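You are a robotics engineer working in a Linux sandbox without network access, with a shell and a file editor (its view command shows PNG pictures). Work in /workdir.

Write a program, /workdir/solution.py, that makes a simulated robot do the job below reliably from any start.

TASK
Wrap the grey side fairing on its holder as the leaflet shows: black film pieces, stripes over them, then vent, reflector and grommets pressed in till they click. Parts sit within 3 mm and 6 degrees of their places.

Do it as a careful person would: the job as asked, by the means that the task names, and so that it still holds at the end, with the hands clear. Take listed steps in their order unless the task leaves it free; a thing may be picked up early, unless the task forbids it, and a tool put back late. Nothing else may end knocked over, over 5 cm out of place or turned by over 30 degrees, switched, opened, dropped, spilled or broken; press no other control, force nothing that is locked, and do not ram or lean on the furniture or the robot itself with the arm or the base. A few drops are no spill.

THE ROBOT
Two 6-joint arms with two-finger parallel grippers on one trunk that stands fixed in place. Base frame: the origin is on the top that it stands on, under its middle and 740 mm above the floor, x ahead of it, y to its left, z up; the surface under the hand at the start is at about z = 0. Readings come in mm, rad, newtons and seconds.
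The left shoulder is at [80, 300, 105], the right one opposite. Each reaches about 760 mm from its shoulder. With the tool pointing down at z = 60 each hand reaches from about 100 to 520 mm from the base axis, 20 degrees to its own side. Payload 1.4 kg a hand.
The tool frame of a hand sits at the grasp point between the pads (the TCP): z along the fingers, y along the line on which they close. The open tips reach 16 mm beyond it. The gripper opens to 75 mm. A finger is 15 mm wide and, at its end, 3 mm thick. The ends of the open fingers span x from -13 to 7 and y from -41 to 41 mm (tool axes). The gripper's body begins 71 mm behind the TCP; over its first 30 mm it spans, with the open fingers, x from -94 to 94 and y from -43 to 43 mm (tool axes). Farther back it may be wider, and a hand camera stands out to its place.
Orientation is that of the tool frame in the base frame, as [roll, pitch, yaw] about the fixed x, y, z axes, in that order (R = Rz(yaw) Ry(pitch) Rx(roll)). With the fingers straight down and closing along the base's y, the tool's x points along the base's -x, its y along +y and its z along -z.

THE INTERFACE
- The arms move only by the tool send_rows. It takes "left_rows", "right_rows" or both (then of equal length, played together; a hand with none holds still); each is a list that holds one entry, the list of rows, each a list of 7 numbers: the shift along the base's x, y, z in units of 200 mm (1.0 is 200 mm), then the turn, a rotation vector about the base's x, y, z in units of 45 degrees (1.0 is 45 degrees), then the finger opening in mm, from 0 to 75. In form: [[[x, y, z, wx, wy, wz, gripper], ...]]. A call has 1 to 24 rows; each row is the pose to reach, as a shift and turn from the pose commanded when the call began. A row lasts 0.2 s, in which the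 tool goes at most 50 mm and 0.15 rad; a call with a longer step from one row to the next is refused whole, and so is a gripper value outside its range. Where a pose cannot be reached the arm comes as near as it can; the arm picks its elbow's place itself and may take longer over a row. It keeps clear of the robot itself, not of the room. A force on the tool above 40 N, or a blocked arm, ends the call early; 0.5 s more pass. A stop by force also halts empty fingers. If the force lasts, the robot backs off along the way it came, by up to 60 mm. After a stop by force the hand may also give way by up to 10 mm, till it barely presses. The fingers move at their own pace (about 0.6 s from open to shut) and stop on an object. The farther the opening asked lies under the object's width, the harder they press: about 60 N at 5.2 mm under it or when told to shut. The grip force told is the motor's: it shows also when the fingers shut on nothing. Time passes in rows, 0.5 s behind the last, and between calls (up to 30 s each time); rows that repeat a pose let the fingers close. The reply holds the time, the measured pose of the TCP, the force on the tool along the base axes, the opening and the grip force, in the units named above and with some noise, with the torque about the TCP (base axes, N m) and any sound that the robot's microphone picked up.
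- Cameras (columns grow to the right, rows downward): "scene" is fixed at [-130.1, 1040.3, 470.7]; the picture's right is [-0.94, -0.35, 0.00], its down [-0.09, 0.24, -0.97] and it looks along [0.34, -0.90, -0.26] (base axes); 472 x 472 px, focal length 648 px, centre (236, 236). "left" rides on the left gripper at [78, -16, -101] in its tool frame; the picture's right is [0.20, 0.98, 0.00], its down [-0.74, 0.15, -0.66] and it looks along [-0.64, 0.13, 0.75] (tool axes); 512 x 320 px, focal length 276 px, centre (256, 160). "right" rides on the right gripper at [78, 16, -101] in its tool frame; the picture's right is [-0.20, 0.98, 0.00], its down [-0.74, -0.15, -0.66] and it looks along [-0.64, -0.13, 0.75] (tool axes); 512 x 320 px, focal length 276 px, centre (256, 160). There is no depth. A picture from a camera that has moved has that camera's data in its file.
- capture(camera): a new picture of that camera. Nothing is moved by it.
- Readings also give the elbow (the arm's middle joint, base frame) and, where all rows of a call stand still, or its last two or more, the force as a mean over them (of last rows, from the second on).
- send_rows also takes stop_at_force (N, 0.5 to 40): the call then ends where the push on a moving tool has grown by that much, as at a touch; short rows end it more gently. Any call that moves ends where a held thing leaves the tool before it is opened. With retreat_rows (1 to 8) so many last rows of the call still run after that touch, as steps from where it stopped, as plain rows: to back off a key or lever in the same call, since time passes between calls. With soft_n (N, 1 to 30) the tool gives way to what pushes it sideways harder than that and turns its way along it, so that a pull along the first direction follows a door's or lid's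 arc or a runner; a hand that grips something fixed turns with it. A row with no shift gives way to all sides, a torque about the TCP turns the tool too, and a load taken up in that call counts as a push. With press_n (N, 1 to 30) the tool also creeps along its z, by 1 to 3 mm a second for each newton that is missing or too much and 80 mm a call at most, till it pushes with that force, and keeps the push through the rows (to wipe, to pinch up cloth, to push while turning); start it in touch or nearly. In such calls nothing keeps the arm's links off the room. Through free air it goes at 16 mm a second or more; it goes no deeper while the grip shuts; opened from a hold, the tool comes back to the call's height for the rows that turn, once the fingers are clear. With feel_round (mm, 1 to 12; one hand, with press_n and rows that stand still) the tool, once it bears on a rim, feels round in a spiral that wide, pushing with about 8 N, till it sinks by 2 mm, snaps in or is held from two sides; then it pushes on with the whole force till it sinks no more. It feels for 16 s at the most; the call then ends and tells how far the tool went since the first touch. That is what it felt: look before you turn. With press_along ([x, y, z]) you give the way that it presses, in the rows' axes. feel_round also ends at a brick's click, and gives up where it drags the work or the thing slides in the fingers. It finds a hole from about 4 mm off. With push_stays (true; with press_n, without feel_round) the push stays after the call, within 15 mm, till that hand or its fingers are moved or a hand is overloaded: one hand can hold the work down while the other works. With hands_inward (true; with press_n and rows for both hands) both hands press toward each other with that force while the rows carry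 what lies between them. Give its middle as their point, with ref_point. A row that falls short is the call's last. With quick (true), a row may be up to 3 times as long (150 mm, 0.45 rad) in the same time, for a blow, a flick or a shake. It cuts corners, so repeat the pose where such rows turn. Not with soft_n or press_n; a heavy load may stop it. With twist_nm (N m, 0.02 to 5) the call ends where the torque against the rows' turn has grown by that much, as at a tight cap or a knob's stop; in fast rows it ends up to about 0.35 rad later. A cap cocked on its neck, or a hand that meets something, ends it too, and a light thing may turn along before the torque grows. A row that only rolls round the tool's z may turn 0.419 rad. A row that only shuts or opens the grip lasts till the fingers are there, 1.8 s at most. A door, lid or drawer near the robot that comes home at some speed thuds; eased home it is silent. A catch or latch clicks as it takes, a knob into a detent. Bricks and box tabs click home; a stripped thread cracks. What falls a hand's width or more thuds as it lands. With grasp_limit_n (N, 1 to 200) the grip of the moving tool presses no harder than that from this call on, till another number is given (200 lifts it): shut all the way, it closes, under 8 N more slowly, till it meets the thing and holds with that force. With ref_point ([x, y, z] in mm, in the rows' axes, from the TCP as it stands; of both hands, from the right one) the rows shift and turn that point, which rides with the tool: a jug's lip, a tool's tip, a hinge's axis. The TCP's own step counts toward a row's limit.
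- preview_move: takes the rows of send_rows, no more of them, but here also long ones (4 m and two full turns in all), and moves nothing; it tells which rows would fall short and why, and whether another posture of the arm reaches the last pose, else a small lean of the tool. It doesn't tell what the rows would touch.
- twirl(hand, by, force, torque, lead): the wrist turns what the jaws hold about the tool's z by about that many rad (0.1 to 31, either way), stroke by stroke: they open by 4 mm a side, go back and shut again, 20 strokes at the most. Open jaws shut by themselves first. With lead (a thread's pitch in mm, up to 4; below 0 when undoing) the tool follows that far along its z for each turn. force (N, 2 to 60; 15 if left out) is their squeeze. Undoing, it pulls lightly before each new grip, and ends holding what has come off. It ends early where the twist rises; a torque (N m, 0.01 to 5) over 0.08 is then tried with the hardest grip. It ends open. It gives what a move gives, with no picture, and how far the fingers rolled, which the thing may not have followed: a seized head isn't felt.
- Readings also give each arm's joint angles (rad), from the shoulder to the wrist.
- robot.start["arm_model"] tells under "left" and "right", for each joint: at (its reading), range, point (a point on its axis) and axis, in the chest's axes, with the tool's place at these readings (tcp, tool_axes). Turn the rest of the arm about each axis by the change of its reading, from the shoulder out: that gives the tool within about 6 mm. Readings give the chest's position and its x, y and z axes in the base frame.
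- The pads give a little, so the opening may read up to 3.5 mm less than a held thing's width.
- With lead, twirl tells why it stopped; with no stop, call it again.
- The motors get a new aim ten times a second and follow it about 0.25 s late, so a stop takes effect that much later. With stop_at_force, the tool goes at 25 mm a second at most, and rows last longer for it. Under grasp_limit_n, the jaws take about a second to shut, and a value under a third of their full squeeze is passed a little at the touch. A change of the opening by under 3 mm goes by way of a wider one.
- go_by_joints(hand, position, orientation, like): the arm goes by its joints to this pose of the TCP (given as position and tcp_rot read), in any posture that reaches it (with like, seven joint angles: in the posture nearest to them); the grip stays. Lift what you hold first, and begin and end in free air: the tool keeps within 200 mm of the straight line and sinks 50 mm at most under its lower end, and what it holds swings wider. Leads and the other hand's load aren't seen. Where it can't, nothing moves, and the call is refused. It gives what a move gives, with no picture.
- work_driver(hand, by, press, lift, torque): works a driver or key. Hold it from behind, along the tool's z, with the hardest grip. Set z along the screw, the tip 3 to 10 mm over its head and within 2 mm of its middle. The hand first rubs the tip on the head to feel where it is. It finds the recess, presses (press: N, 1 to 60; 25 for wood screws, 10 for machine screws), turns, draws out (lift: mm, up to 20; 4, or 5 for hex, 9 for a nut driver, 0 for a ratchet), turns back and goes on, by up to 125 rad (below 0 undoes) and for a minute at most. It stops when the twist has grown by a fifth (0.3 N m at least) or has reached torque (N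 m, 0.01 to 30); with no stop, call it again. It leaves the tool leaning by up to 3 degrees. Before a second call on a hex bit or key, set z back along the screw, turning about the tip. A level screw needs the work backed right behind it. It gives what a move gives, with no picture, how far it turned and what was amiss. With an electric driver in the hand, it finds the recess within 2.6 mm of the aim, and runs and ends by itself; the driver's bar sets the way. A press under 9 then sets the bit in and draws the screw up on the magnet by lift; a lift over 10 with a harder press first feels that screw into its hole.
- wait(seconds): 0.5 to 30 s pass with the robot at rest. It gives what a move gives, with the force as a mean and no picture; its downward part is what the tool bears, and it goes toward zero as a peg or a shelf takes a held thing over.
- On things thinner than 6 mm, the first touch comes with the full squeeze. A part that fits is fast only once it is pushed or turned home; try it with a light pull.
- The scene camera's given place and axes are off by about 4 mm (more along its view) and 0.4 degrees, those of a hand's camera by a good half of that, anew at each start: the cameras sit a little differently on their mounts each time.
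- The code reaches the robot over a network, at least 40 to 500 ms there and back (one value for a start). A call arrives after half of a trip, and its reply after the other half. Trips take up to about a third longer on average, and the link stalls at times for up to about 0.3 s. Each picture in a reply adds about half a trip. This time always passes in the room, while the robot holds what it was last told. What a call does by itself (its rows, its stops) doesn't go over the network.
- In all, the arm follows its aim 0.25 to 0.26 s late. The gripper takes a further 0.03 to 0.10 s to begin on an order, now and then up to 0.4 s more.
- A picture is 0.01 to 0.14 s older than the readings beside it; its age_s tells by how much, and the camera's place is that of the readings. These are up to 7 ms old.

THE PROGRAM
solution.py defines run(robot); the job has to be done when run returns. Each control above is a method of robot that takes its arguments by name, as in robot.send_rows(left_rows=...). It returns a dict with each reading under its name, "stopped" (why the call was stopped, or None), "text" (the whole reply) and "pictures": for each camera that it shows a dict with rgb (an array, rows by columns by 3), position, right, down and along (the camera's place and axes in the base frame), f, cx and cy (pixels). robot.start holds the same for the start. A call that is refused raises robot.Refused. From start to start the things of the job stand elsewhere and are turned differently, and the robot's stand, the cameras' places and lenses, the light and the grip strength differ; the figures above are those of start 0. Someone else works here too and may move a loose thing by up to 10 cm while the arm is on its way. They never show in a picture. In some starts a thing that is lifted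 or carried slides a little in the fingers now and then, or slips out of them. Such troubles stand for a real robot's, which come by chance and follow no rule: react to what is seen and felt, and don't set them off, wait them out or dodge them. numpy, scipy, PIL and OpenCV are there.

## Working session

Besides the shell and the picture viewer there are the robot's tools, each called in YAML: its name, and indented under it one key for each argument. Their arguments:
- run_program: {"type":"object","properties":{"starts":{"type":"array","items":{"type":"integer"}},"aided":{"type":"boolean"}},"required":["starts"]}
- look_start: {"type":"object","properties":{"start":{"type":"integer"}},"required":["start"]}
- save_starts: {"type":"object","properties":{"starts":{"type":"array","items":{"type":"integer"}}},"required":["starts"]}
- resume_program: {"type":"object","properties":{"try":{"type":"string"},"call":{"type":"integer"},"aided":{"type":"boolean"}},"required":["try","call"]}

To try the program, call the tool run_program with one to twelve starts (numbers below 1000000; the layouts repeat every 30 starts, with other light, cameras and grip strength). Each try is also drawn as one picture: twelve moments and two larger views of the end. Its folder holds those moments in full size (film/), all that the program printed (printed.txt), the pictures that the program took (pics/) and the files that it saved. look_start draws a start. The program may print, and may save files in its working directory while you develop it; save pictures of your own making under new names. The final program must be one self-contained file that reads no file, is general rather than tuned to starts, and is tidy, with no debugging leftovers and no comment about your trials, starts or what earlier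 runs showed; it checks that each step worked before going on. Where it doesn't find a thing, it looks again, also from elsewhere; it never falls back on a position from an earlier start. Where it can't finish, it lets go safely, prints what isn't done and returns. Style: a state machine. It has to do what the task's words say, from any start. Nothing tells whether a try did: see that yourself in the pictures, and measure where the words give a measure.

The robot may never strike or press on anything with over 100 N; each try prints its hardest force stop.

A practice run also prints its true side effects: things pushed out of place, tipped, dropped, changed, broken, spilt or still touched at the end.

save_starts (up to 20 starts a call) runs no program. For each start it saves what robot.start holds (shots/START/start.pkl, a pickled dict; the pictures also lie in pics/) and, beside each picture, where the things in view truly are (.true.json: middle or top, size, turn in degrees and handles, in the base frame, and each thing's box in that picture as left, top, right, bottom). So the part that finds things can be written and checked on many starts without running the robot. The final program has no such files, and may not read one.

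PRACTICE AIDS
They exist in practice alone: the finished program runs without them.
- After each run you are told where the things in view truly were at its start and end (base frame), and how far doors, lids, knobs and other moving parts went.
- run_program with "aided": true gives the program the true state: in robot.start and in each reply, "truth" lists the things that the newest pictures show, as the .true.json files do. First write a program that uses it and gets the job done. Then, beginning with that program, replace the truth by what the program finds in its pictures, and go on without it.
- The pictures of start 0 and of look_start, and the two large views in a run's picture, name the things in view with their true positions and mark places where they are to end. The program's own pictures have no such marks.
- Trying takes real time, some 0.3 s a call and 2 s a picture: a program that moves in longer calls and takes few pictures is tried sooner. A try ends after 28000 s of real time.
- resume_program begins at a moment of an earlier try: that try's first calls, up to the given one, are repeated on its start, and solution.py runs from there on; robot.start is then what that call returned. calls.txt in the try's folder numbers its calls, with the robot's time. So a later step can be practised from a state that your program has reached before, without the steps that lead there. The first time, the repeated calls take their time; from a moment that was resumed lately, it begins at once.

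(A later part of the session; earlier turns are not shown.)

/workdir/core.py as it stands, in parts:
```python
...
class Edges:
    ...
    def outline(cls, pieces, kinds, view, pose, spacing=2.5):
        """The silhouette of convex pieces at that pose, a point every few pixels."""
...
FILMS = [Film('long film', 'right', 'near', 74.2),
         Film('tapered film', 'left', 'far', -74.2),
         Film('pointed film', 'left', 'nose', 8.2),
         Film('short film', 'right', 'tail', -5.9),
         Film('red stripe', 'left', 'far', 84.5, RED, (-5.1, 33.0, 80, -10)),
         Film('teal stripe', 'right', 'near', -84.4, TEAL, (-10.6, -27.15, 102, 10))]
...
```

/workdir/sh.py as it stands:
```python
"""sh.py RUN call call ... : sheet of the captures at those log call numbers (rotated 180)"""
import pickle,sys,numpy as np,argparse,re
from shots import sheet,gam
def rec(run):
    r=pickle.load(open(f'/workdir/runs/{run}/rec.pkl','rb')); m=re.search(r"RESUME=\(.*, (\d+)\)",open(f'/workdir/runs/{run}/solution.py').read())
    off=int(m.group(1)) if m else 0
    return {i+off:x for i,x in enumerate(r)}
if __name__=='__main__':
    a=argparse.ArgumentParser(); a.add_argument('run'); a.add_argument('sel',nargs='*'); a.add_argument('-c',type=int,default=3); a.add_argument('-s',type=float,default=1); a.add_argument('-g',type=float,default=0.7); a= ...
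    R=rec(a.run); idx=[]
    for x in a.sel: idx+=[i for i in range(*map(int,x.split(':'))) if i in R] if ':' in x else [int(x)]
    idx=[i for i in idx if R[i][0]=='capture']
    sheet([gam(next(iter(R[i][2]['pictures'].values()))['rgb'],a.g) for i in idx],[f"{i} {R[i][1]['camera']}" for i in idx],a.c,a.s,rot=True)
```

```bash
cd /workdir && cat src/i_part.py; cat hook.py build.py ck.py lg.sh
```

```text
# ---------------------------------------------------------------------------- pressing parts in

# At the pick and at the hole, the hand first stops this far off and takes a picture.
STAND_OFF = 28


class Search:
    """Looks over the bench, patch by patch, and keeps the blobs that may be parts."""

    def __init__(self, cell):
        self.cell, self.blobs = cell, []
        x, y = grid(np.arange(130, 620, 20), np.arange(-700, 440, 20))
        self.spots = np.c_[x, y, np.full(len(x), 21)]
        self.unseen, self.bare = np.ones(len(x), bool), np.zeros(len(x), bool)

    def arms_for(self, point):
        return sorted(self.cell.arms.values(), key=lambda arm: norm(shoulder(arm.hand) - point))

    def look(self, points, distance, toward, level=21):
        """A picture of the points, with everything blanked out that stands above that level; or None."""
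        for arm in self.arms_for(points.mean(0)):
            self.cell.park(arm.other)
            view = arm.look_at(points, distance, toward)
            if view is not None:
                view.cover([apply(block @ film.on_liner, film.outline)
                            for hand, block in self.cell.blocks.items() for film in self.cell.films_on(hand)], 7)
                return self.cell.bench.blank_out(view, level)
        return None

    def forget(self, point, reach):
        """Takes the bench round the point as not seen."""
        self.unseen |= norm(self.spots - point) < reach
        self.blobs = [blob for blob in self.blobs if norm(blob[0] - point) > reach]

    def scan(self, around, slant):
        """Looks at the best patch that is still unseen."""
        bench = self.cell.bench
        possible = (bench.distance(self.spots, VAGUE) > 0) & (apply(inv(self.cell.fairing), self.spots)[:, 0] < 450)
        self.unseen &= possible
        spots = self.spots[self.unseen]
        if not len(spots):
            return
        near = norm(spots[:, None] - spots) < 110
        best = np.argmax(np.sqrt(near.sum(1)) / (norm(spots - around) + 120))
        view = self.look(spots[near[best]], 290, vec((spots[best, 0] - 250) / 800, slant, -1))
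        self.unseen &= norm(self.spots - spots[best]) > 35
        if view is None:
            return
        floor = self.spots - 15 * Z
        sight = floor - view.eye
        seen = (view.shows(floor, 12) & ~bench.hides(floor, view.eye, VAGUE)
                & (norm(sight) < 440) & (unit(sight)[:, 2] < -0.6))
        self.unseen &= ~seen
        _, warm, _ = view.colours(view.project(floor[seen]))
        self.bare[seen] = (warm > 0.3) & (warm < 0.62)
        for blob in spot_parts(view):
            if norm(self.spots[possible] - blob[0]).min() < 25:
                twins = [b for b in self.blobs if norm(b[0] - blob[0]) < 18 and b[1] is blob[1]]
                self.blobs = [b for b in self.blobs if norm(b[0] - blob[0]) >= 18 or b[1] is not blob[1]]
                self.blobs.append(min(twins + [blob], key=lambda b: b[2]))

    def examine(self, part, point):
        """The pose of such a part near the point, from close-ups in two directions; or None."""
        box = point + corners(-np.ones(3), np.ones(3)) * (part.radius, part.radius, 0) * 0.8 + 8 * Z
        outward = unit((point - shoulder(self.arms_for(point)[0].hand)) * (1, 1, 0))
        views = [self.look(box, 160, 0.75 * apply(turn(Z, aside), outward) - Z) for aside in deg([-50, 50])]
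        views = [view for view in views if view is not None]
        return recognise(views, part, point) if views else None

    def find(self, part, around):
        """The pose of a loose part of this kind. The search spreads out from a point."""
        for slant in (0, 0.35, -0.35):
            while True:
                fussy = self.unseen.any()
                likely = [k for k, (_, kind, doubt, *_) in enumerate(self.blobs)
                          if (kind is part and doubt < 0.55) or (not fussy and kind.round == part.round)]
                if likely:
                    point = self.blobs.pop(min(likely, key=lambda k: self.blobs[k][2]))[0]
                    pose = self.examine(part, point)
                    if pose is not None:
                        self.blobs = [b for b in self.blobs if norm(b[0] - place(pose)) > part.radius]
                        return pose
                    if fussy:
                        self.unseen |= norm(self.spots - point) < 110
                        around = point
                elif fussy:
                    self.scan(around, slant)
                else:
                    break
            self.unseen[:] = True
        raise Trouble(f'no loose {part.name} is to be seen')

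    def free_spots(self):
        """Places on the bench where a part can be put down."""
        floor = self.spots * (1, 1, 0)
        taken = ~self.bare | (self.cell.bench.distance(self.spots - 15 * Z, VAGUE + ('bench',)) < 10)
        return floor[(norm(floor[:, None] - floor[taken]) > 30).all(1)]


class PartWork:
    """The states that take one part from the bench to its hole. Each returns the next state."""

    def __init__(self, cell, part):
        self.cell, self.part, self.name = cell, part, part.name
        self.pose = self.arm = self.grasp = self.goal = self.hole = None
        self.last_seen = None

    def begin(self):
        self.pose = self.cell.search.find(self.part, place(self.cell.fairing) if self.last_seen is None else self.last_seen)
        self.pose[2, 3] -= min(apply(self.pose, self.part.points)[:, 2].min(), 0)
        self.last_seen = apply(self.pose, self.part.middle)
        return self.approach

    # Planning.

    def grasps(self, upright):
        """Tool poses in the part's frame, with how each is turned about the peg and leans from it."""
        part = self.part
        headings = range(0, 360, 15 if part.round else 180 if upright else 90)
        heading, lean = grid(deg(headings), deg(range(-50, 51, 10) if upright else range(-140, 141, 10)))
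        height = np.where(part.round | (abs(np.sin(heading)) < 0.5), part.grip_at, 1)
        return shift(height[:, None] * Z) @ turn(Z, heading) @ turn(Y, lean + np.pi) @ shift(2.8 * Z), heading, lean

    def opening(self, grasp):
        return min(np.ptp(self.part.points @ grasp[:3, 1]) + (15 if self.part.round else 9), WIDE)

    def cost_of(self, arm, tools, opening, way_off):
        """What speaks against these tool poses, and against the way to them; inf if they are not possible."""
        downward = np.arccos(np.clip(-tools[:, 2, 2], -1, 1))
        costs = np.where(downward < deg(66), (downward / deg(30)) ** 2 + np.maximum(tools[:, 2, 0], 0), np.inf)
        for poses in (tools, way_off):
            fine = np.isfinite(costs)
            costs[fine] += arm.strain(poses[fine], opening, ('clutter',))
        return costs

    def picks(self, arm, upright):
        """The best few grasps for each lean: their costs, poses, headings and leans."""
        grasps, heading, lean = self.grasps(upright)
        tools = self.pose @ grasps
        costs = 8 * tools[:, 2, 1] ** 2
        openings = np.round([self.opening(grasp) for grasp in grasps], -1)
        for opening in np.unique(openings):
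            same = openings == opening
            costs[same] += self.cost_of(arm, tools[same], self.opening(grasps[same][0]),
                                        tools[same] @ shift(-STAND_OFF * Z))
        best = [k for value in np.unique(lean)
                for k in np.argsort(np.where(lean == value, costs, np.inf))[:1 if self.part.round else 4]
                if np.isfinite(costs[k]) and lean[k] == value]
        return [(costs[k], grasps[k], heading[k], lean[k]) for k in best]

    def ways_in(self, arm, pick):
        """The best way to bring the part, held so, to each of its free holes."""
        cost, grasp, heading, lean = pick
        spins = turn(Z, deg(np.arange(0, 360 if self.part.round else 1, 15)))
        for hole, at in self.part.places.items():
            if hole not in self.cell.done:
                goals = self.cell.fairing @ shift(at) @ spins
                tools = goals @ shift(2 * Z) @ grasp
                inward = unit((place(self.cell.fairing) - place(tools)) * (1, 1, 0))
                costs = (self.cost_of(arm, tools, self.opening(grasp) - 6, shift((STAND_OFF + 5) * Z) @ tools)
                         + 0.4 * (tools[:, :3, 0] * inward).sum(1))
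                yield cost + costs.min(), arm, grasp, goals[costs.argmin()], hole

    def ways_down(self, arm, pick, spots):
        """The best way to put the part, held so, down on one of the spots as upright as can be."""
        cost, grasp, heading, lean = pick
        tilt = lean - np.clip(lean, -deg(50), deg(50))
        attitudes = turn(Z, deg(np.arange(0, 360, 30))) @ turn(Y, -tilt) @ turn(Z, -heading)
        height = 1 - apply(attitudes[0], self.part.points)[:, 2].min()
        goals = (shift(spots + height * Z)[:, None] @ attitudes).reshape(-1, 4, 4)
        costs = self.cost_of(arm, goals @ grasp, self.opening(grasp), shift(STAND_OFF * Z) @ goals @ grasp)
        costs += norm(place(goals) - place(self.pose)) / 300
        return cost + costs.min() + 20 * abs(tilt), arm, grasp, goals[costs.argmin()], None

    def plan(self):
        """Chooses arm, grasp and hole. A part that lies, or that must change hands, is put down first."""
        upright = self.pose[2, 2] > np.cos(deg(12))
        picks = [(arm, pick) for arm in self.cell.arms.values() for pick in self.picks(arm, upright)]
        ways = [way for arm, pick in picks if upright for way in self.ways_in(arm, pick)]
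        if not any(np.isfinite(way[0]) for way in ways):
            spots = self.cell.search.free_spots()
            wanted = vec(220, 0, 0) if upright else place(self.pose)
            spots = spots[np.argsort(norm(spots - wanted))[:24:2]]
            ways = [self.ways_down(arm, pick, spots) for arm, pick in picks if len(spots)]
        ways = [way for way in ways if np.isfinite(way[0])]
        if not ways:
            raise Trouble(f'neither arm can take the {self.name} where it lies')
        _, self.arm, self.grasp, self.goal, self.hole = min(ways, key=lambda way: way[0])

    # Taking the part.

    def approach(self):
        """Brings the open fingers over the part, and makes sure where it is."""
        self.plan()
        arm = self.arm
        self.cell.park(arm.other)
        tool = self.pose @ self.grasp @ shift(-STAND_OFF * Z)
        arm.travel(shift(18 * Z) @ tool, self.opening(self.grasp))
        for _ in range(3):
            arm.glide(tool, pace=12, rest=3)
            fit = fit_part(arm.snap(), self.part, self.pose, (4, 4, 4, 0.02, 0.02, 0.01 if self.part.round else 0.06))
            if fit is None:
                self.cell.search.forget(self.last_seen, 120)
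                raise Trouble(f'the {self.name} is no longer where it was')
            self.pose = fit.pose
            tool = self.pose @ self.grasp @ shift(-STAND_OFF * Z)
            if norm(place(tool) - place(arm.tool)) < 5:
                break
        return self.take

    def in_hand(self, view):
        """Sees how the part sits in the fingers; tells whether it was found."""
        guess = view.tool @ inv(self.grasp)
        fit = fit_part(view, self.part, guess, (2, 2, 1.5, 0.04, 0.04, 0.01 if self.part.round else 0.05), (8, 5, 3, 2))
        if fit:
            self.grasp = inv(fit.pose) @ view.tool
        return bool(fit)

    def holds(self):
        return self.arm.opening > 8

    def take(self):
        arm, tool = self.arm, self.pose @ self.grasp
        arm.glide(tool @ shift(-16 * Z), tool, pace=6, rest=2)
        arm.settle(tool, 1.2)
        self.grasp = inv(self.pose) @ arm.tool
        arm.set_grip(SHUT, grasp_limit_n=30)
        self.grasp[:3, 3] -= self.grasp[:3, 1] * (self.grasp[:3, 1] @ (place(self.grasp) - self.part.grip_at * Z))
        arm.glide(shift(14 * Z) @ tool, shift(14 * Z) @ tool @ shift(-20 * Z), pace=8, rest=3)
        if not self.holds():
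            raise Trouble(f'the {self.name} was not taken')
        self.in_hand(arm.snap())
        return self.set_down if self.hole is None else self.bring

    def carry(self, goal):
        """Brings the part to a pose over the goal."""
        arm = self.arm
        arm.load = np.c_[apply(inv(self.grasp), corners(self.part.low, self.part.high)), np.zeros(8)]
        try:
            arm.travel(shift((STAND_OFF + 5) * Z) @ goal @ self.grasp, pace=25, rest=3)
        finally:
            arm.load = np.zeros((0, 4))
        if not self.holds():
            raise Trouble(f'the {self.name} has slipped out of the fingers')

    def let_go(self, opening):
        arm = self.arm
        arm.push(0 * Z)
        arm.set_grip(opening, grasp_limit_n=200)
        arm.glide(arm.tool @ shift(-14 * Z), shift(14 * Z) @ arm.tool @ shift(-14 * Z), pace=8)

    def set_down(self):
        self.carry(self.goal)
        self.last_seen = apply(self.goal, self.part.middle)
        self.arm.glide(shift(-3 * Z) @ self.goal @ self.grasp, pace=5, rest=2, in_air=False)
        self.let_go(self.opening(self.grasp))
        self.cell.search.blobs.insert(0, (self.last_seen, self.part, -1))
        return self.begin

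    # Putting it in.

    def bring(self):
        """Brings the part over its hole, and sees where both are."""
        arm, cell, part = self.arm, self.cell, self.part
        self.carry(self.goal)
        self.last_seen = place(self.goal)
        view = arm.snap()
        self.in_hand(view)
        view.cover([apply(view.tool @ inv(self.grasp), part.points)], 3)
        fit = Fit([view], lambda v, pose: fairing_edges(v, pose, cell.done), cell.fairing,
                  (2, 2, 1.5, 0.003, 0.003, 0.006), (7, 5, 3, 2))
        if fit.found >= 20 and fit.share > 0.5:
            self.goal = fit.pose @ inv(cell.fairing) @ self.goal
        return self.insert

    def probe(self, offset):
        """Lowers the peg that far beside the supposed hole; tells where the part stops, from its seat."""
        arm, seated = self.arm, self.goal @ shift(offset) @ self.grasp
        over = shift((self.part.depth + 3) * Z) @ seated
        arm.glide(over, pace=6, rest=2)
        arm.settle(over, 0.8, 2)
        arm.glide(shift(-Z) @ seated, pace=3, rest=2, in_air=False)
        return place(inv(self.goal) @ arm.tool @ inv(self.grasp))

    def withdraw(self):
        self.arm.push(0 * Z, 1)
        self.arm.glide(shift(4 * Z) @ self.arm.tool, pace=4)

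    def insert(self):
        """Feels for the hole with the peg, each time where it is now most likely to be."""
        x, y = grid(*[np.arange(-5, 5.1, 0.5)] * 2)
        offsets = np.c_[x, y, 0 * x]
        likely = np.exp(-0.5 * (norm(offsets) / 1.6) ** 2)
        self.arm.heard = ''
        for _ in range(20):
            stop = self.probe(offsets[likely.argmax()])
            if stop[2] < self.part.depth / 2:
                break
            likely *= 1 - 0.85 * np.exp(-0.5 * (norm(offsets - stop * (1, 1, 0)) / 1.0) ** 2)
            self.withdraw()
        else:
            raise Trouble(f'the {self.name} does not find its hole')
        self.goal = self.goal @ shift(stop * (1, 1, 0))
        self.click(IN_GRIP)
        self.let_go(self.opening(self.grasp) - 6)
        return self.check if self.clicked() else self.press

    def clicked(self):
        return self.arm.heard.rfind('snap') > self.arm.heard.rfind('pop')

    def click(self, forces):
        for force in forces:
            if not self.clicked():
                self.arm.push(-force * Z)

    def press(self):
        """Presses on the part with the shut fingertips until it clicks."""
        arm = self.arm
        tools = arm.fingertips_on(apply(self.goal, self.part.high * Z)[None], Z)
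        if tools is None:
            raise Trouble(f'the {self.name} cannot be pressed')
        arm.travel(shift(22 * Z) @ tools[0], SHUT)
        arm.glide(shift(6 * Z) @ tools[0], pace=6, rest=2)
        arm.settle(shift(6 * Z) @ tools[0], 1, 2)
        arm.glide(shift(-2 * Z) @ tools[0], pace=3, rest=1, in_air=False)
        self.click(ON_TOP)
        arm.push(0 * Z)
        arm.glide(shift(25 * Z) @ tools[0], pace=10, rest=2)
        return self.check

    def check(self):
        part, cell = self.part, self.cell
        cell.bench.solids[self.hole] = Solid.box(part.low, part.high).at(self.goal)
        box = apply(self.goal, corners(part.low * (1, 1, 0), part.high))
        outward = unit((place(self.goal) - place(cell.fairing)) * (1, 1, 0))
        view = self.arm.look_at(box[1::2] + 3 * Z, 170, 0.3 * X - 0.4 * outward - Z)
        cell.done[self.hole] = inv(cell.fairing) @ self.goal
        return None


IN_GRIP = (4, 6, 8, 10, 12)
ON_TOP = (4, 6, 8, 10, 12, 15, 18, 22)

# ---- dev hook (not in the final program)
import pickle as _pk, sys as _sys, time as _time, traceback as _tb, types as _ty, io as _io
np.set_printoptions(precision=2,suppress=True,linewidth=200)
_REC=[]; _LOG=open('log.txt','w',buffering=1); _N=[0]; _CK={}
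def log(*a): print(f'[{_N[0]}]',*a,file=_LOG)
class _Robot:
    def __init__(s,r): s.r=r; s.start=r.start; s.Refused=r.Refused; _REC.append(('start',{},r.start))
    def __getattr__(s,name):
        def call(**k):
            o=getattr(s.r,name)(**k); _REC.append((name,k,o)); _N[0]+=1
            if name!='capture':
                extra=[l for l in o['text'].split('\n') if l and not l.startswith(('stops so far','t:','left_','right_','chest','left joints','right joints'))]
                if extra and name!='preview_move': log('  !',name,[a for a in k if 'rows' in a],' | '.join(extra)[:300])
            return o
        return call
class _P(_pk.Pickler):
    def persistent_id(s,o):
        if isinstance(o,_Robot): return 'robot'
        if isinstance(o,Film): return ('film',FILMS.index(o))
        if isinstance(o,type) and globals().get(o.__name__) is o and o is not Rotation: return ('class',o.__name__)
        if isinstance(o,Part): return ('part',PARTS.index(o))
def _dump(o): b=_io.BytesIO(); _P(b).dump(o); return b.getvalue()
def _load(b,robot):
    class U(_pk.Unpickler):
        def persistent_load(s,p): return robot if p=='robot' else FILMS[p[1]] if p[0]=='film' else PARTS[p[1]] if p[0]=='part' else globals()[p[1]]
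    return U(_io.BytesIO(b)).load()
def dev(main):
    def run(robot):
        t=_time.process_time()
        try: main(_Robot(robot))
        except Exception: log(_tb.format_exc()); print('DEV CRASH')
        finally: log('cpu',_time.process_time()-t); _pk.dump(_REC,open('rec.pkl','wb')); _pk.dump(_CK,open('ck.pkl','wb'))
    return run
def watch(owner,name,say):
    f=getattr(owner,name) if not isinstance(owner,dict) else owner[name]
    def g(*a,**k):
        r=f(*a,**k); say(r,*a,**k); return r
    g.__name__=name
    if isinstance(owner,dict): owner[name]=g
    else: setattr(owner,name,g)
def _st(T): return step_of(T)*[1,1,1,57.3,57.3,57.3]
_fit0=Fit.__init__
def _fit(s,views,e,pose,spread,reaches):
    _fit0(s,views,e,pose,spread,reaches); log('   fit',_sys._getframe(1).f_code.co_name,f'{s.found}/{s.seen}',_st(inv(pose)@s.pose))
Fit.__init__=_fit
def make_job(robot):
    if not RESUME: return Job(robot)
    ck=_pk.load(open(f'/workdir/runs/{RESUME[0]}/ck.pkl','rb')); _N[0]=RESUME[1]
    return _load(ck[RESUME[1]],robot)
def drive(job,stop=lambda name,piece: False):
    _JOB[:]=[job]
    while job.queue is not None:
        name,piece=job.state.__name__,getattr(job.state.__self__,'name','')
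        _CK[_N[0]]=_dump(job); log('STATE',name,piece,'t',job.cell.arms['left'].reply['t'])
        if stop(name,piece): break
        job.step()
watch(FilmWork,'plan',lambda r,s: log('plan',s.name,'edge',s.edge,'pitch',np.degrees(s.pitches).round(),'roll',np.sign(s.rolls),'skew %.0f'%np.degrees(s.skew),'side',s.side))
watch(FilmWork,'measure',lambda r,s,v,f: log('measure',r,_st(inv(s.film.target)@s.lying)[[0,1,5]],'misfit %.2f'%s.misfit(),'holder',apply(inv(s.cell.fairing@s.film.target@shift(s.film.hold(s.edge))),place(s.holder.tool)),'lag',s.holder.lag()@(s.cell.fairing@s.film.target)[:3,:3]))
watch(FilmWork,'dab',lambda r,s,a,tools: log('dab',a.hand,len(tools),'off',(place(a.tool)-place(tools[-1]))@(s.cell.fairing@s.lying)[:3,:3],'lean %.0f'%np.degrees(np.arccos(-tools[0][:3,2]@(s.cell.fairing@s.lying)[:3,2])),'force',a.force))
_LAG=[]
watch(Arm,'lag',lambda r,s: _LAG.append(int(round(norm(r)))) if _sys._getframe(2).f_code.co_name=='peel' else None)
watch(FilmWork,'peel',lambda r,s: (log('lags',_LAG),_LAG.clear()))
def variant():
    import os,re
    log('cwd',os.getcwd()); m=re.search(r'start(\d+)',os.getcwd())
    if m and not RESUME: return int(m.group(1))//30
    for k in range(100):
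        try: os.mkdir(f'/workdir/cnt/{k}'); return k
        except FileExistsError: pass
def half_survey(c,hand):
    for arm in c.arms.values():
        up = shift(75 * Z) @ arm.tool; outward = unit(np.cross(Z, place(up) - shoulder(arm.hand)))
        arm.glide(frame(place(up), up[:3, 0], apply(turn(outward, deg(-20)), -Z)))
    arm=c.arms[hand]; c.park(arm.other); c.calibrate(arm); c.find_block(arm); del c.bench.solids['unknown']
watch(Search,'examine',lambda r,s,part,p: log('examine',part.name,p.round(),None if r is None else (place(r).round(1),'tilt %.0f'%np.degrees(np.arccos(min(1,r[2,2]))))))
watch(Search,'scan',lambda r,s,a,b: log('scan unseen',s.unseen.sum(),[(x[1].name[0],*x[0][:2].round().astype(int).tolist(),round(float(x[2]),1)) for x in s.blobs]))
watch(PartWork,'plan',lambda r,s: log('plan',s.name,s.arm.hand,s.hole,'pick z',(s.pose@s.grasp)[:3,2],'x',(s.pose@s.grasp)[:3,0],'place z',(s.goal@s.grasp)[:3,2],'x',(s.goal@s.grasp)[:3,0],place(s.goal).round()))
watch(PartWork,'in_hand',lambda r,s,v: log('in_hand',r,'tips',place(s.grasp),'z',s.grasp[:3,2],'opening',s.arm.opening))
_JOB=[]
def _pushlog(r,s,f,*a,**k):
    w=_JOB[0].work
    if f.any(): log('push',f[2],'force',s.force,'part-goal',place(inv(w.goal)@s.tool@inv(w.grasp)),'op',s.opening,s.heard)
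watch(Arm,'push',_pushlog)
watch(PartWork,'probe',lambda r,s,o: log('probe',o[:2],'->',r,'turn',np.degrees(rotvec(inv(s.goal)@s.arm.tool@inv(s.grasp))),'F',s.arm.force,s.arm.heard))
"""build.py [final | dev x_foo.py [RUN CALL]]"""
import glob,sys
src=''.join(open(f).read() for f in sorted(glob.glob('/workdir/src/*.py'))).rstrip()+'\n'
open('/workdir/core.py','w').write(src)
a=sys.argv
if len(a)>1:
    res=f'RESUME={(a[3],int(a[4])) if len(a)>4 else None}\n'
    open('/workdir/solution.py','w').write(src if a[1]=='final' else src+'\n\n'+res+open('/workdir/hook.py').read()+'\n'+open(a[2]).read())
"""load(RUN) -> (namespace, {call: job loader}, rec)"""
import pickle,io,runpy,os,sys,numpy as np,core
from sh import rec
class FR:
    class Refused(Exception): pass
def job(run,call):
    ck=pickle.load(open(f'/workdir/runs/{run}/ck.pkl','rb')); call=max(k for k in ck if k<=call)
    class U(pickle.Unpickler):
        def persistent_load(s,p): return FR() if p=='robot' else core.FILMS[p[1]] if p[0]=='film' else core.PARTS[p[1]] if p[0]=='part' else getattr(core,p[1])
    return U(io.BytesIO(ck[call])).load()
def view(J,R,call):
    """the view of that capture, with the arms as they stood"""
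    for a in J.cell.arms.values():
        a.take_in(R[max(k for k in R if k<call and R[k][0]!='capture')][2])
    h=R[call][1]['camera']; pic=R[call][2]['pictures'][h]
    v=J.cell.arms[h].view_of(pic); v.rgb=pic['rgb']; return v
#!/bin/bash
# lg.sh RUN from-call [pattern to drop]
awk -v a=${2:-0} '/^\[[0-9]+\]/{n=substr($1,2)+0} n>=a' runs/$1/log.txt | grep -v -E "${3:- fit }|^  File|^    |STATE (next|begin)|^$|cpu" | cut -c1-${W:-170}
```

```bash
cd /workdir; ls runs | tail -30; grep -h "plan " runs/034_*/log.txt | cut -c1-150
```

```text
032_start30
032_start35
032_start37
032_start5
032_start7
032_start90
033_start0
033_start150
033_start155
033_start35
033_start37
033_start44
033_start5
033_start60
033_start67
033_start74
033_start95
033_start97
034_start21
034_start3
034_start30
034_start37
034_start42
034_start48
034_start5
034_start61
034_start67
034_start70
034_start82
034_start9
[50] plan long film edge 1 pitch [35. 35. 35. 35. 35. 35. 35. 35.] roll [0. 0. 0. 0. 0. 0. 0. 0.] skew 0 side 1
[154] plan teal stripe edge 1 pitch [35. 35. 35. 35. 35. 35. 40. 40.] roll [0. 0. 0. 0. 0. 0. 0. 0.] skew -20 side 1
[52] plan long film edge 1 pitch [35. 35. 35. 35. 35. 35. 35. 35.] roll [0. 0. 0. 0. 0. 0. 0. 0.] skew 0 side 1
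[52] plan tapered film edge 1 pitch [70. 65. 50. 40. 35. 35. 35. 35.] roll [0. 0. 0. 0. 0. 0. 0. 0.] skew 0 side 1
[48] plan tapered film edge 1 pitch [35. 35. 35. 35. 30. 35. 35. 35.] roll [0. 0. 0. 0. 0. 0. 0. 0.] skew 0 side 1
[135] plan red stripe edge 1 pitch [35. 35. 35. 35. 35. 35. 35. 35.] roll [0. 0. 0. 0. 0. 0. 0. 0.] skew 0 side 1
[51] plan tapered film edge 1 pitch [35. 35. 35. 35. 35. 35. 35. 40.] roll [0. 0. 0. 0. 0. 0. 0. 0.] skew 0 side -1
[137] plan red stripe edge 1 pitch [35. 35. 35. 35. 35. 35. 40. 40.] roll [0. 0. 0. 0. 0. 0. 0. 0.] skew 0 side -1
[52] plan tapered film edge 1 pitch [35. 35. 35. 35. 35. 35. 35. 35.] roll [0. 0. 0. 0. 0. 0. 0. 0.] skew 20 side 1
[49] plan long film edge 1 pitch [35. 35. 35. 35. 35. 35. 35. 35.] roll [0. 0. 0. 0. 0. 0. 0. 0.] skew 0 side 1
[141] plan teal stripe edge 1 pitch [35. 40. 35. 35. 35. 35. 35. 35.] roll [0. 0. 0. 0. 0. 0. 0. 0.] skew 0 side 1
[53] plan pointed film edge 1 pitch [35. 35. 35. 35. 40. 45. 50. 50.] roll [0. 0. 0. 0. 0. 0. 0. 0.] skew 0 side -1
[138] plan short film edge 1 pitch [35. 35. 35. 35. 40. 50. 50. 50.] roll [0. 0. 0. 0. 0. 0. 0. 0.] skew -10 side 1
[48] plan pointed film edge 1 pitch [35. 35. 35. 35. 35. 40. 45. 45.] roll [0. 0. 0. 0. 0. 0. 0. 0.] skew 10 side 1
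[132] plan short film edge 1 pitch [35. 35. 35. 35. 35. 40. 45. 45.] roll [0. 0. 0. 0. 0. 0. 0. 0.] skew -30 side 1
[49] plan pointed film edge 1 pitch [35. 35. 35. 35. 35. 40. 40. 45.] roll [0. 0. 0. 0. 0. 0. 0. 0.] skew 0 side -1
[146] plan short film edge 1 pitch [35. 35. 35. 35. 35. 35. 40. 40.] roll [0. 0. 0. 0. 0. 0. 0. 0.] skew -20 side 1
[50] plan long film edge 1 pitch [35. 35. 35. 35. 35. 35. 35. 35.] roll [0. 0. 0. 0. 0. 0. 0. 0.] skew 20 side 1
[143] plan teal stripe edge 1 pitch [35. 35. 35. 35. 35. 35. 35. 35.] roll [0. 0. 0. 0. 0. 0. 0. 0.] skew 0 side 1
```

```bash
cd /workdir && cat runs/034_start*/printed.txt | head -20; ls runs/034_start3; python3 t_chain.py 034_start3 034_start42 2>&1 | cut -c1-130 | grep -v "^[BC] " | head -60
```

```text
DEV CRASH
DEV CRASH
DEV CRASH
DEV CRASH
DEV CRASH
calls.txt
ck.pkl
film
film.png
log.txt
pics
printed.txt
rec.pkl
solution.py
== 034_start42 tapered hold [-62.2  -4.7]
A 0.7 F 138/145 tip [3.2 3.4] tab-holder [-2.8  0.2 -1.2] hy 1.8 hd 1.8 lean 1.0 [35 51 55 52 45 38 30]
A 0.6 F 137/139 tip [2.1 2.3] tab-holder [-0.6 -0.5 -1.6] hy 0.9 hd 1.7 lean 0.7 [35 50 53 48 39 31 22]
A 0.5 F 133/138 tip [2.  2.6] tab-holder [-0.6  0.2 -1.2] hy 1.5 hd 0.7 lean 0.3 [35 50 50 43 33 23 14]
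A 0.4 F 123/138 tip [2.  1.6] tab-holder [ 0.1 -0.  -1.6] hy 0.6 hd 0.5 lean -0.0 [35 50 48 39 27 16  6]
A 0.3 F 124/138 tip [0.1 1.3] tab-holder [-0.8  0.6 -2.4] hy 0.6 hd -0.2 lean -0.6 [35 47 44 32 20 11  0]
A 0.2 F 123/139 tip [0.  1.3] tab-holder [-0.7  0.6 -2.1] hy 0.5 hd -0.0 lean -0.3 [35 44 39 26 14  4  0]
A 0.1 F 127/143 tip [0.2 1.7] tab-holder [-0.5 -0.  -2. ] hy 1.0 hd 0.3 lean -0.1 [35 43 31 14  1  0  0]
A 0   F 126/144 tip [0.2 1.5] tab-holder [ 0.3  0.6 -2.1] hy 0.4 hd 0.0 lean -1.1 [35 35 24  9  0  0  0]
L Non F 143/143 tip [3.6 0.7] tab-holder [ 1.2  1.1 -0.8] hy -1.7 hd 0.4 lean -0.9 [40 13  4  0  0  0  0]
O Non F 142/143 tip [3.5 0.3] tab-holder [ 1.5  1.5 -0.9] hy -2.0 hd 0.3 lean -0.1 [40 15  1  0  0  0  0]
R Non F 146/146 tip [3.8 0.4] tab-holder [ 23.8  -0.6 -38.6] hy 0.5 hd 0.2 lean -0.0 [ 0  0  0  0  0 -1  0]
== 034_start42 red hold [-24.   0.]
A 0.7 F 64/64 tip [ 7.2 -0. ] tab-holder [8.2 0.6 2.9] hy -0.9 hd -0.2 lean -0.7 [35 38 36]
A 0.6 F 64/64 tip [ 7.2 -0.6] tab-holder [ 8.2 -0.3  0.8] hy 0.2 hd -1.0 lean -0.7 [35 34 31]
A 0.5 F 64/64 tip [ 7.2 -1.2] tab-holder [ 8.7 -0.5  3.3] hy -0.8 hd -0.2 lean -0.5 [35 31 26]
A 0.4 F 64/64 tip [5.4 0.2] tab-holder [6.3 0.7 1.9] hy -0.9 hd 0.1 lean -0.6 [36 28 22]
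A 0.3 F 64/64 tip [5.3 0.4] tab-holder [6.2 0.7 1.9] hy 0.4 hd -0.8 lean -0.3 [37 25 16]
A 0.2 F 63/63 tip [4.9 0.3] tab-holder [6.  0.9 3.1] hy -0.5 hd -0.0 lean 0.1 [38 23 11]
A 0.1 F 64/64 tip [3.8 0.8] tab-holder [4.9 1.3 1.9] hy -0.8 hd 0.2 lean -0.4 [39 19  7]
A 0   F 63/64 tip [4.1 1.9] tab-holder [4.6 1.7 1.1] hy -0.3 hd 0.4 lean -0.7 [40 16  0]
L Non F 60/64 tip [5.  0.8] tab-holder [ 4.6  1.4 -0.2] hy -0.4 hd -0.3 lean -0.1 [40  9  0]
O Non F 54/64 tip [5.  0.9] tab-holder [ 4.2  1.2 -0.2] hy -0.0 hd -0.4 lean -0.2 [40  8  0]
R Non F 64/64 tip [5.  0.8] tab-holder [ 24.3   2.4 -31.8] hy -0.9 hd -0.6 lean 0.0 [0 0 0]
```

```bash
cd /workdir && grep -n " ! " runs/034_*/log.txt | cut -c1-260; cat rd.py; python3 - <<'E'
from core import *
np.set_printoptions(precision=1,suppress=True,linewidth=200)
for f in FILMS:
    n=max(4,round(f.length/23.5)); print(f.name,round(f.length,1),n,round(f.length/n,1),np.ptp(f.outline[:,1]).round(1),f.outline[:,:2].round().tolist())
E
```

```text
runs/034_start37/log.txt:85:[139]   ! send_rows ['left_rows'] stopped in row 2 (left hand): the held thing left the tool; the commanded pose is now the measured one
runs/034_start48/log.txt:71:[134]   ! send_rows ['right_rows'] stopped in row 10 (right hand): the force on the tool passed its limit at 40 N (the readings are from after the stop); the commanded pose is now the measured one
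runs/034_start5/log.txt:32:[55]   ! send_rows ['right_rows'] stopped in row 1 (right hand): the force on the tool passed its limit at 40 N (the readings are from after the stop); the commanded pose is now the measured one
runs/034_start67/log.txt:145:[219]   ! send_rows ['right_rows'] stopped in row 2 (right hand): the force on the tool passed its limit at 47 N (the readings are from after the stop); the commanded pose is now the measured one
runs/034_start82/log.txt:128:[151]   ! send_rows ['right_rows'] stopped in row 1 (right hand): the force on the tool passed its limit at 40 N (the readings are from after the stop); the commanded pose is now the measured one
"""rd.py RUN a b : readings per call"""
import sys,numpy as np
from sh import rec
np.set_printoptions(precision=1,suppress=True,linewidth=200)
R=rec(sys.argv[1])
for i in range(int(sys.argv[2]),int(sys.argv[3])):
    if i not in R: continue
    n,k,o=R[i]
    if n=='capture': print(i,n,k); continue
    hs=[h for h in ('left','right') if h+'_rows' in k or k.get('hand')==h] or ['left','right']
    for h in hs: print(i,n[:4],h,len(k.get(h+'_rows',[[]])[0]),'t',o['t'],np.array(o[h+'_position']),'F',np.array(o[h+'_ft_force']),'op',o[h+'_opening'],o[h+'_gripper_force'],{a:b for a,b in k.items() if 'rows' not in a and a!='press_along'},o['stopped'] or '')
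long film 165.9 7 23.7 42.6 [[47.0, -21.0], [83.0, 3.0], [75.0, 13.0], [-50.0, 21.0], [-83.0, 3.0], [-53.0, -21.0]]
tapered film 156.5 7 22.4 40.8 [[47.0, -20.0], [78.0, 4.0], [-35.0, 20.0], [-78.0, -4.0], [-53.0, -20.0]]
pointed film 75.6 4 18.9 70.8 [[38.0, 20.0], [11.0, 35.0], [-38.0, 10.0], [1.0, -35.0], [38.0, -12.0]]
short film 61.4 4 15.3 80.9 [[31.0, 16.0], [-1.0, 40.0], [-31.0, 26.0], [-20.0, -38.0], [-3.0, -40.0], [31.0, -16.0]]
red stripe 80.0 4 20.0 12.0 [[-30.0, -6.0], [40.0, -6.0], [30.0, 6.0], [-40.0, 6.0]]
teal stripe 102.0 4 25.5 12.0 [[-51.0, -6.0], [41.0, -6.0], [51.0, 6.0], [-41.0, 6.0]]
```

```bash
cd /workdir && python3 rd.py 034_start5 51 62; echo; python3 rd.py 034_start82 147 156; echo; python3 rd.py 034_start3 52 64; echo;  python3 rd.py 034_start37 135 143; echo; python3 rd.py 034_start48 131 137; echo; python3 rd.py 034_start30 52 60
```

```text
51 capture {'camera': 'right'}
52 send right 6 t 103.1 [ 331.3 -320.2   89.6] F [ 0.1 -0.7  0. ] op 43.9 0.0 {} 
53 send right 3 t 104.4 [ 330.5 -322.1   91.7] F [0.3 0.5 0.4] op 43.9 0.0 {} 
54 send right 2 t 105.6 [ 330.3 -322.4   91.1] F [ 0.5  0.3 -0.2] op 6.0 0.0 {} 
55 send right 2 t 106.5 [ 331.8 -321.8   93.6] F [ 0.5 -0.3  0.4] op 0.5 2.9 {} stopped in row 1 (right hand): the force on the tool passed its limit at 40 N (the readings are from after the stop); the commanded pose is now the measured one
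56 send right 3 t 107.7 [ 339.1 -321.3  101. ] F [-0.3 -0.1 -1. ] op 0.5 2.4 {} 
57 send right 4 t 109.2 [ 348.5 -321.5  113.9] F [-1.1  0.2 -0.6] op 0.5 2.1 {} 
58 send right 4 t 110.6 [ 359.5 -321.4  128.7] F [ 0.4 -1.6  1.1] op 0.5 2.7 {} 
59 send right 4 t 112.1 [ 368.5 -321.6  141.9] F [ 0.1  0.  -0.5] op 0.5 2.7 {} 
60 send right 14 t 115.5 [ 433.4 -323.1  254.3] F [-2.5 -0.4 -2.3] op 0.5 2.3 {} 
61 capture {'camera': 'right'}

147 send right 24 t 253.8 [ 343.8 -327.6  112.1] F [ 0.8 -0.6  0.3] op 44.0 0.1 {} 
148 send right 4 t 255.4 [ 337.1 -353.   107.1] F [ 0.2 -0.1  0.8] op 44.0 0.1 {} 
149 capture {'camera': 'right'}
150 send right 7 t 258.2 [ 360.1 -365.6   82.7] F [-1.2  0.4  1.4] op 44.0 0.0 {} 
151 send right 2 t 259.3 [ 356.7 -365.    78.9] F [-2.1  1.1  1.1] op 6.0 0.1 {} stopped in row 1 (right hand): the force on the tool passed its limit at 40 N (the readings are from after the stop); the commanded pose is now the measured one
152 send right 2 t 260.8 [ 358.5 -364.6   82. ] F [-3.6  0.1  2.4] op 0.3 41.4 {} 
153 send right 9 t 263.6 [ 366.8 -370.4   89.4] F [-0.5  0.4  1.7] op 0.3 41.2 {} 
154 send right 7 t 265.8 [ 377.8 -376.2  103.1] F [-0.1  0.7 -0.6] op 0.3 40.8 {} 
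155 send right 3 t 267.2 [ 386.1 -378.8  116.6] F [-1.   0.5 -0.1] op 0.3 41.3 {} 

52 send right 23 t 111.7 [ 332.6 -374.4  222.6] F [ 1.9 -1.3  0.9] op 75.0 0.1 {} 
53 send right 17 t 117.2 [ 334.4 -256.9  111.8] F [0.6 0.2 0.5] op 43.9 0.1 {} 
54 capture {'camera': 'right'}
55 send right 6 t 119.5 [ 360.2 -256.5   93. ] F [0.  0.1 0.2] op 43.9 0.0 {} 
56 send right 2 t 120.9 [ 359.1 -256.1   91. ] F [-0.7  0.5  0.6] op 5.8 0.1 {} 
57 send right 2 t 122.2 [ 360.3 -256.    93.5] F [-3.1  2.7  0. ] op 0.2 55.1 {} 
58 send right 3 t 123.6 [ 361.8 -255.4   93.6] F [-9.8  0.1  1.3] op 0.2 54.7 {} 
59 send right 3 t 124.9 [ 363.2 -254.6   94.9] F [-4.9 -1.6 -0.9] op 0.2 55.6 {} 
60 send right 4 t 126.5 [ 365.7 -256.    96.9] F [-8.2  1.2 -1.2] op 0.2 54.8 {} 
61 send right 16 t 130.4 [ 360.5 -254.5   94.9] F [ 3.7 -0.8  0. ] op 0.2 55.2 {} 
62 send right 2 t 131.9 [ 363.1 -256.3   98.6] F [0.  0.1 0.4] op 43.7 0.1 {} 
63 send right 4 t 133.5 [ 335.7 -256.9  112.4] F [0.6 0.8 0.4] op 43.7 0.1 {} 

135 send right 21 t 221.7 [ 320.2 -379.7  218.6] F [-2.2  0.7 -1.8] op 74.9 0.1 {} 
136 send left 16 t 226.3 [334.9 198.7 110.3] F [0.4 0.  0.7] op 44.1 0.0 {} 
137 capture {'camera': 'left'}
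138 send left 6 t 228.4 [357.3 197.8  88.5] F [-0.4 -0.4  0.8] op 44.1 0.1 {} 
139 send left 2 t 229.8 [359.8 197.2  93.7] F [-0.9  0.5  0.1] op 6.1 0.1 {} stopped in row 2 (left hand): the held thing left the tool; the commanded pose is now the measured one
140 send left 2 t 231.3 [360.1 196.8  93.8] F [-0.5  1.1  0.1] op 0.0 47.8 {} 
141 send left 3 t 232.5 [367.1 196.  102. ] F [-2.1  0.8 -1.6] op 0.0 48.3 {} 
142 send left 3 t 233.8 [376.9 193.8 114.7] F [ 0.2  0.4 -0.3] op 0.0 48.5 {} 

131 send right 3 t 213.9 [ 363.1 -121.4   60.8] F [ 0.6 -0.3  0.2] op 0.0 44.3 {} 
132 send right 24 t 219.4 [346.4 -62.9  67.1] F [-0.5  0.1  0.3] op 0.0 44.7 {} 
133 send right 24 t 224.8 [347.4  -5.8  66.9] F [ 0.  -0.3 -0.2] op 0.0 44.6 {} 
134 send right 10 t 227.4 [352.8  22.4  57.1] F [ 0.9 -0.3  0.5] op 0.0 0.0 {} stopped in row 10 (right hand): the force on the tool passed its limit at 40 N (the readings are from after the stop); the commanded pose is now the measured one

52 send right 5 t 92.0 [ 323.9 -377.4  224.4] F [ 0.9 -0.8  2.8] op 74.5 0.2 {} 
53 send left 17 t 98.5 [180.2 123.3 118.2] F [ 0.5 -0.1  0. ] op 44.0 0.1 {} 
54 capture {'camera': 'left'}
55 send left 7 t 100.6 [194.1 119.8  89.2] F [-0.5  0.4  0.9] op 44.0 0.0 {} 
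56 send left 2 t 101.8 [193.6 119.7  88.3] F [-0.5  0.1  0.1] op 6.0 0.1 {} 
57 send left 2 t 102.9 [193.6 119.4  88.3] F [0.  0.1 0.1] op 0.0 45.8 {} 
58 send left 3 t 104.1 [201.8 117.  100.6] F [ 0.5 -1.9 -0.5] op 0.0 46.2 {} 
59 send left 3 t 105.3 [210.2 115.1 114. ] F [-0.7  0.7 -0.3] op 0.0 45.8 {} 
```

```bash
cd /workdir && grep -H lags runs/034_*/log.txt | cut -c6-90; for r in 21:52:60 9:52:60 48:51:60 42:53:62 61:56:63; do IFS=: read s a b <<< "$r"; echo $s; python3 rd.py 034_start$s $a $b | cut -c1-100; done
```

```text
034_start21/log.txt:[62] lags [7, 2, 1, 2, 2]
034_start21/log.txt:[167] lags [2, 1, 1, 0, 3]
034_start37/log.txt:[59] lags [4, 2, 2, 0, 0]
034_start37/log.txt:[146] lags [1, 1, 1, 0, 1]
034_start42/log.txt:[62] lags [10, 19, 4, 2, 1]
034_start42/log.txt:[148] lags [1, 3, 1, 1, 2]
034_start48/log.txt:[64] lags [1, 1, 1, 1, 1]
034_start5/log.txt:[61] lags [0, 1, 0, 3, 2]
034_start5/log.txt:[154] lags [1, 0, 1, 0, 1]
034_start61/log.txt:[65] lags [0, 3, 1, 2, 1]
034_start61/log.txt:[153] lags [0, 1, 0, 0, 1]
034_start67/log.txt:[59] lags [0, 0, 1, 1, 2]
034_start67/log.txt:[144] lags [10, 0, 0, 1, 1]
034_start82/log.txt:[61] lags [3, 1, 1, 1, 2]
034_start82/log.txt:[158] lags [5, 2, 2, 1, 1]
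034_start9/log.txt:[61] lags [12, 26, 8, 1, 1]
034_start9/log.txt:[154] lags [1, 1, 0, 0, 0]
21
52 capture {'camera': 'right'}
53 send right 7 t 115.2 [ 345.4 -336.6   96.9] F [ 0.4 -1.6  0.5] op 43.9 0.1 {} 
54 send right 3 t 116.6 [ 344.6 -339.1   98.2] F [ 0.8 -0.6  0.2] op 43.9 0.1 {} 
55 send right 2 t 118.0 [ 344.6 -339.    98.5] F [ 0.5  0.1 -0.2] op 6.0 0.1 {} 
56 send right 2 t 119.2 [ 344.6 -339.1   99.5] F [ 0.9 -0.5  0.7] op 0.0 53.3 {} 
57 send right 3 t 120.6 [ 347.2 -337.1  103.5] F [-3.6 -0.9  1.9] op 0.0 53.2 {} 
58 send right 3 t 122.1 [ 360.6 -336.6  120.7] F [ 0.9  0.5 -2.3] op 0.0 53.1 {} 
59 send right 4 t 123.7 [ 371.2 -335.3  136.8] F [ 0.2 -0.3 -0.8] op 0.0 53.0 {} 
9
52 capture {'camera': 'right'}
53 send right 6 t 103.3 [ 351.  -140.6   91.4] F [-0.8  0.1  0.4] op 43.5 0.1 {} 
54 send right 2 t 104.5 [ 350.6 -139.7   91.6] F [-0.5 -1.4  0.9] op 5.2 0.1 {} 
55 send right 2 t 105.7 [ 351.4 -140.4   91.6] F [0.7 0.1 0.5] op 0.1 51.6 {} 
56 send right 3 t 106.9 [ 352.7 -141.1   92.3] F [-5.6  0.3 -0.4] op 0.1 51.1 {} 
57 send right 4 t 108.3 [ 354.5 -141.7   95. ] F [-5.1 -0.6  0. ] op 0.1 51.4 {} 
58 send right 4 t 109.7 [ 375.2 -141.   125.8] F [-1.  -3.4  0.8] op 0.1 51.5 {} 
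59 send right 3 t 110.9 [ 389.8 -142.8  146.2] F [-1.5 -0.7 -0.8] op 0.1 51.3 {} 
48
51 capture {'camera': 'right'}
52 send right 23 t 102.9 [ 322.5 -378.7  217.7] F [ 0.  -0.6 -0.8] op 74.9 0.1 {} 
53 send left 14 t 108.2 [350.7 139.5  93.5] F [-0.3  1.  -0.6] op 43.6 0.1 {} 
54 capture {'camera': 'left'}
55 send left 6 t 110.3 [371.3 154.   74.2] F [0.  0.  1.2] op 43.6 0.1 {} 
56 send left 3 t 111.6 [372.7 155.   74.8] F [ 0.2 -1.1 -0.4] op 43.6 0.1 {} 
57 send left 2 t 112.9 [372.5 154.7  74.7] F [ 0.7 -0.9  0.3] op 5.0 0.5 {} 
58 send left 2 t 114.1 [373.5 155.5  76.7] F [-1.2  0.2 -0.1] op 0.0 54.6 {} 
59 send left 3 t 115.4 [382.1 157.1  87.6] F [ 0.2 -1.6 -1.3] op 0.0 54.1 {} 
42
53 capture {'camera': 'left'}
54 send left 6 t 135.1 [323.4 296.4  95.8] F [-0.5  0.7  1.1] op 44.0 0.1 {} 
55 send left 2 t 136.8 [323.3 296.6  95.7] F [-0.8 -0.5  0.7] op 5.9 0.1 {} 
56 send left 2 t 138.4 [323.7 296.8  96.1] F [ 0.2 -0.7  1.1] op 0.4 45.2 {} 
57 send left 3 t 139.9 [327.4 294.5  97.3] F [-2.3  0.7 -0.2] op 0.4 45.1 {} 
58 send left 4 t 141.7 [331.4 293.5 104.7] F [-7.8  0.3  1. ] op 0.4 44.9 {} 
59 send left 4 t 143.4 [349.7 291.8 129.7] F [ 0.2 -0.6 -0.3] op 0.4 45.0 {} 
60 send left 4 t 145.2 [362.  290.8 147.5] F [-0.2  0.3 -1.9] op 0.4 44.9 {} 
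61 send left 13 t 148.7 [422.3 282.3 249.3] F [-1.4  0.6 -1. ] op 0.4 45.1 {} 
61
56 send left 7 t 120.5 [343.  435.6  80.8] F [0.  0.  0.4] op 44.1 0.1 {} 
57 send left 3 t 122.0 [343.2 436.4  78.6] F [-0.5  0.4  0.1] op 44.1 0.1 {} 
58 send left 2 t 123.3 [342.9 437.5  78.2] F [-0.7  0.6 -0.3] op 6.1 0.0 {} 
59 send left 2 t 124.7 [343.8 437.2  80.9] F [-1.3  0.9  0.6] op 0.4 53.8 {} 
60 send left 5 t 126.7 [351.3 431.1  92.4] F [-0.2  0.4  1.6] op 0.4 54.2 {} 
61 send left 5 t 128.5 [358.  423.  101.8] F [-0.8 -0.2  0. ] op 0.4 53.7 {} 
62 send left 3 t 129.9 [366.5 416.3 118.2] F [-0.6  0.1 -0.6] op 0.4 54.0 {} 
```

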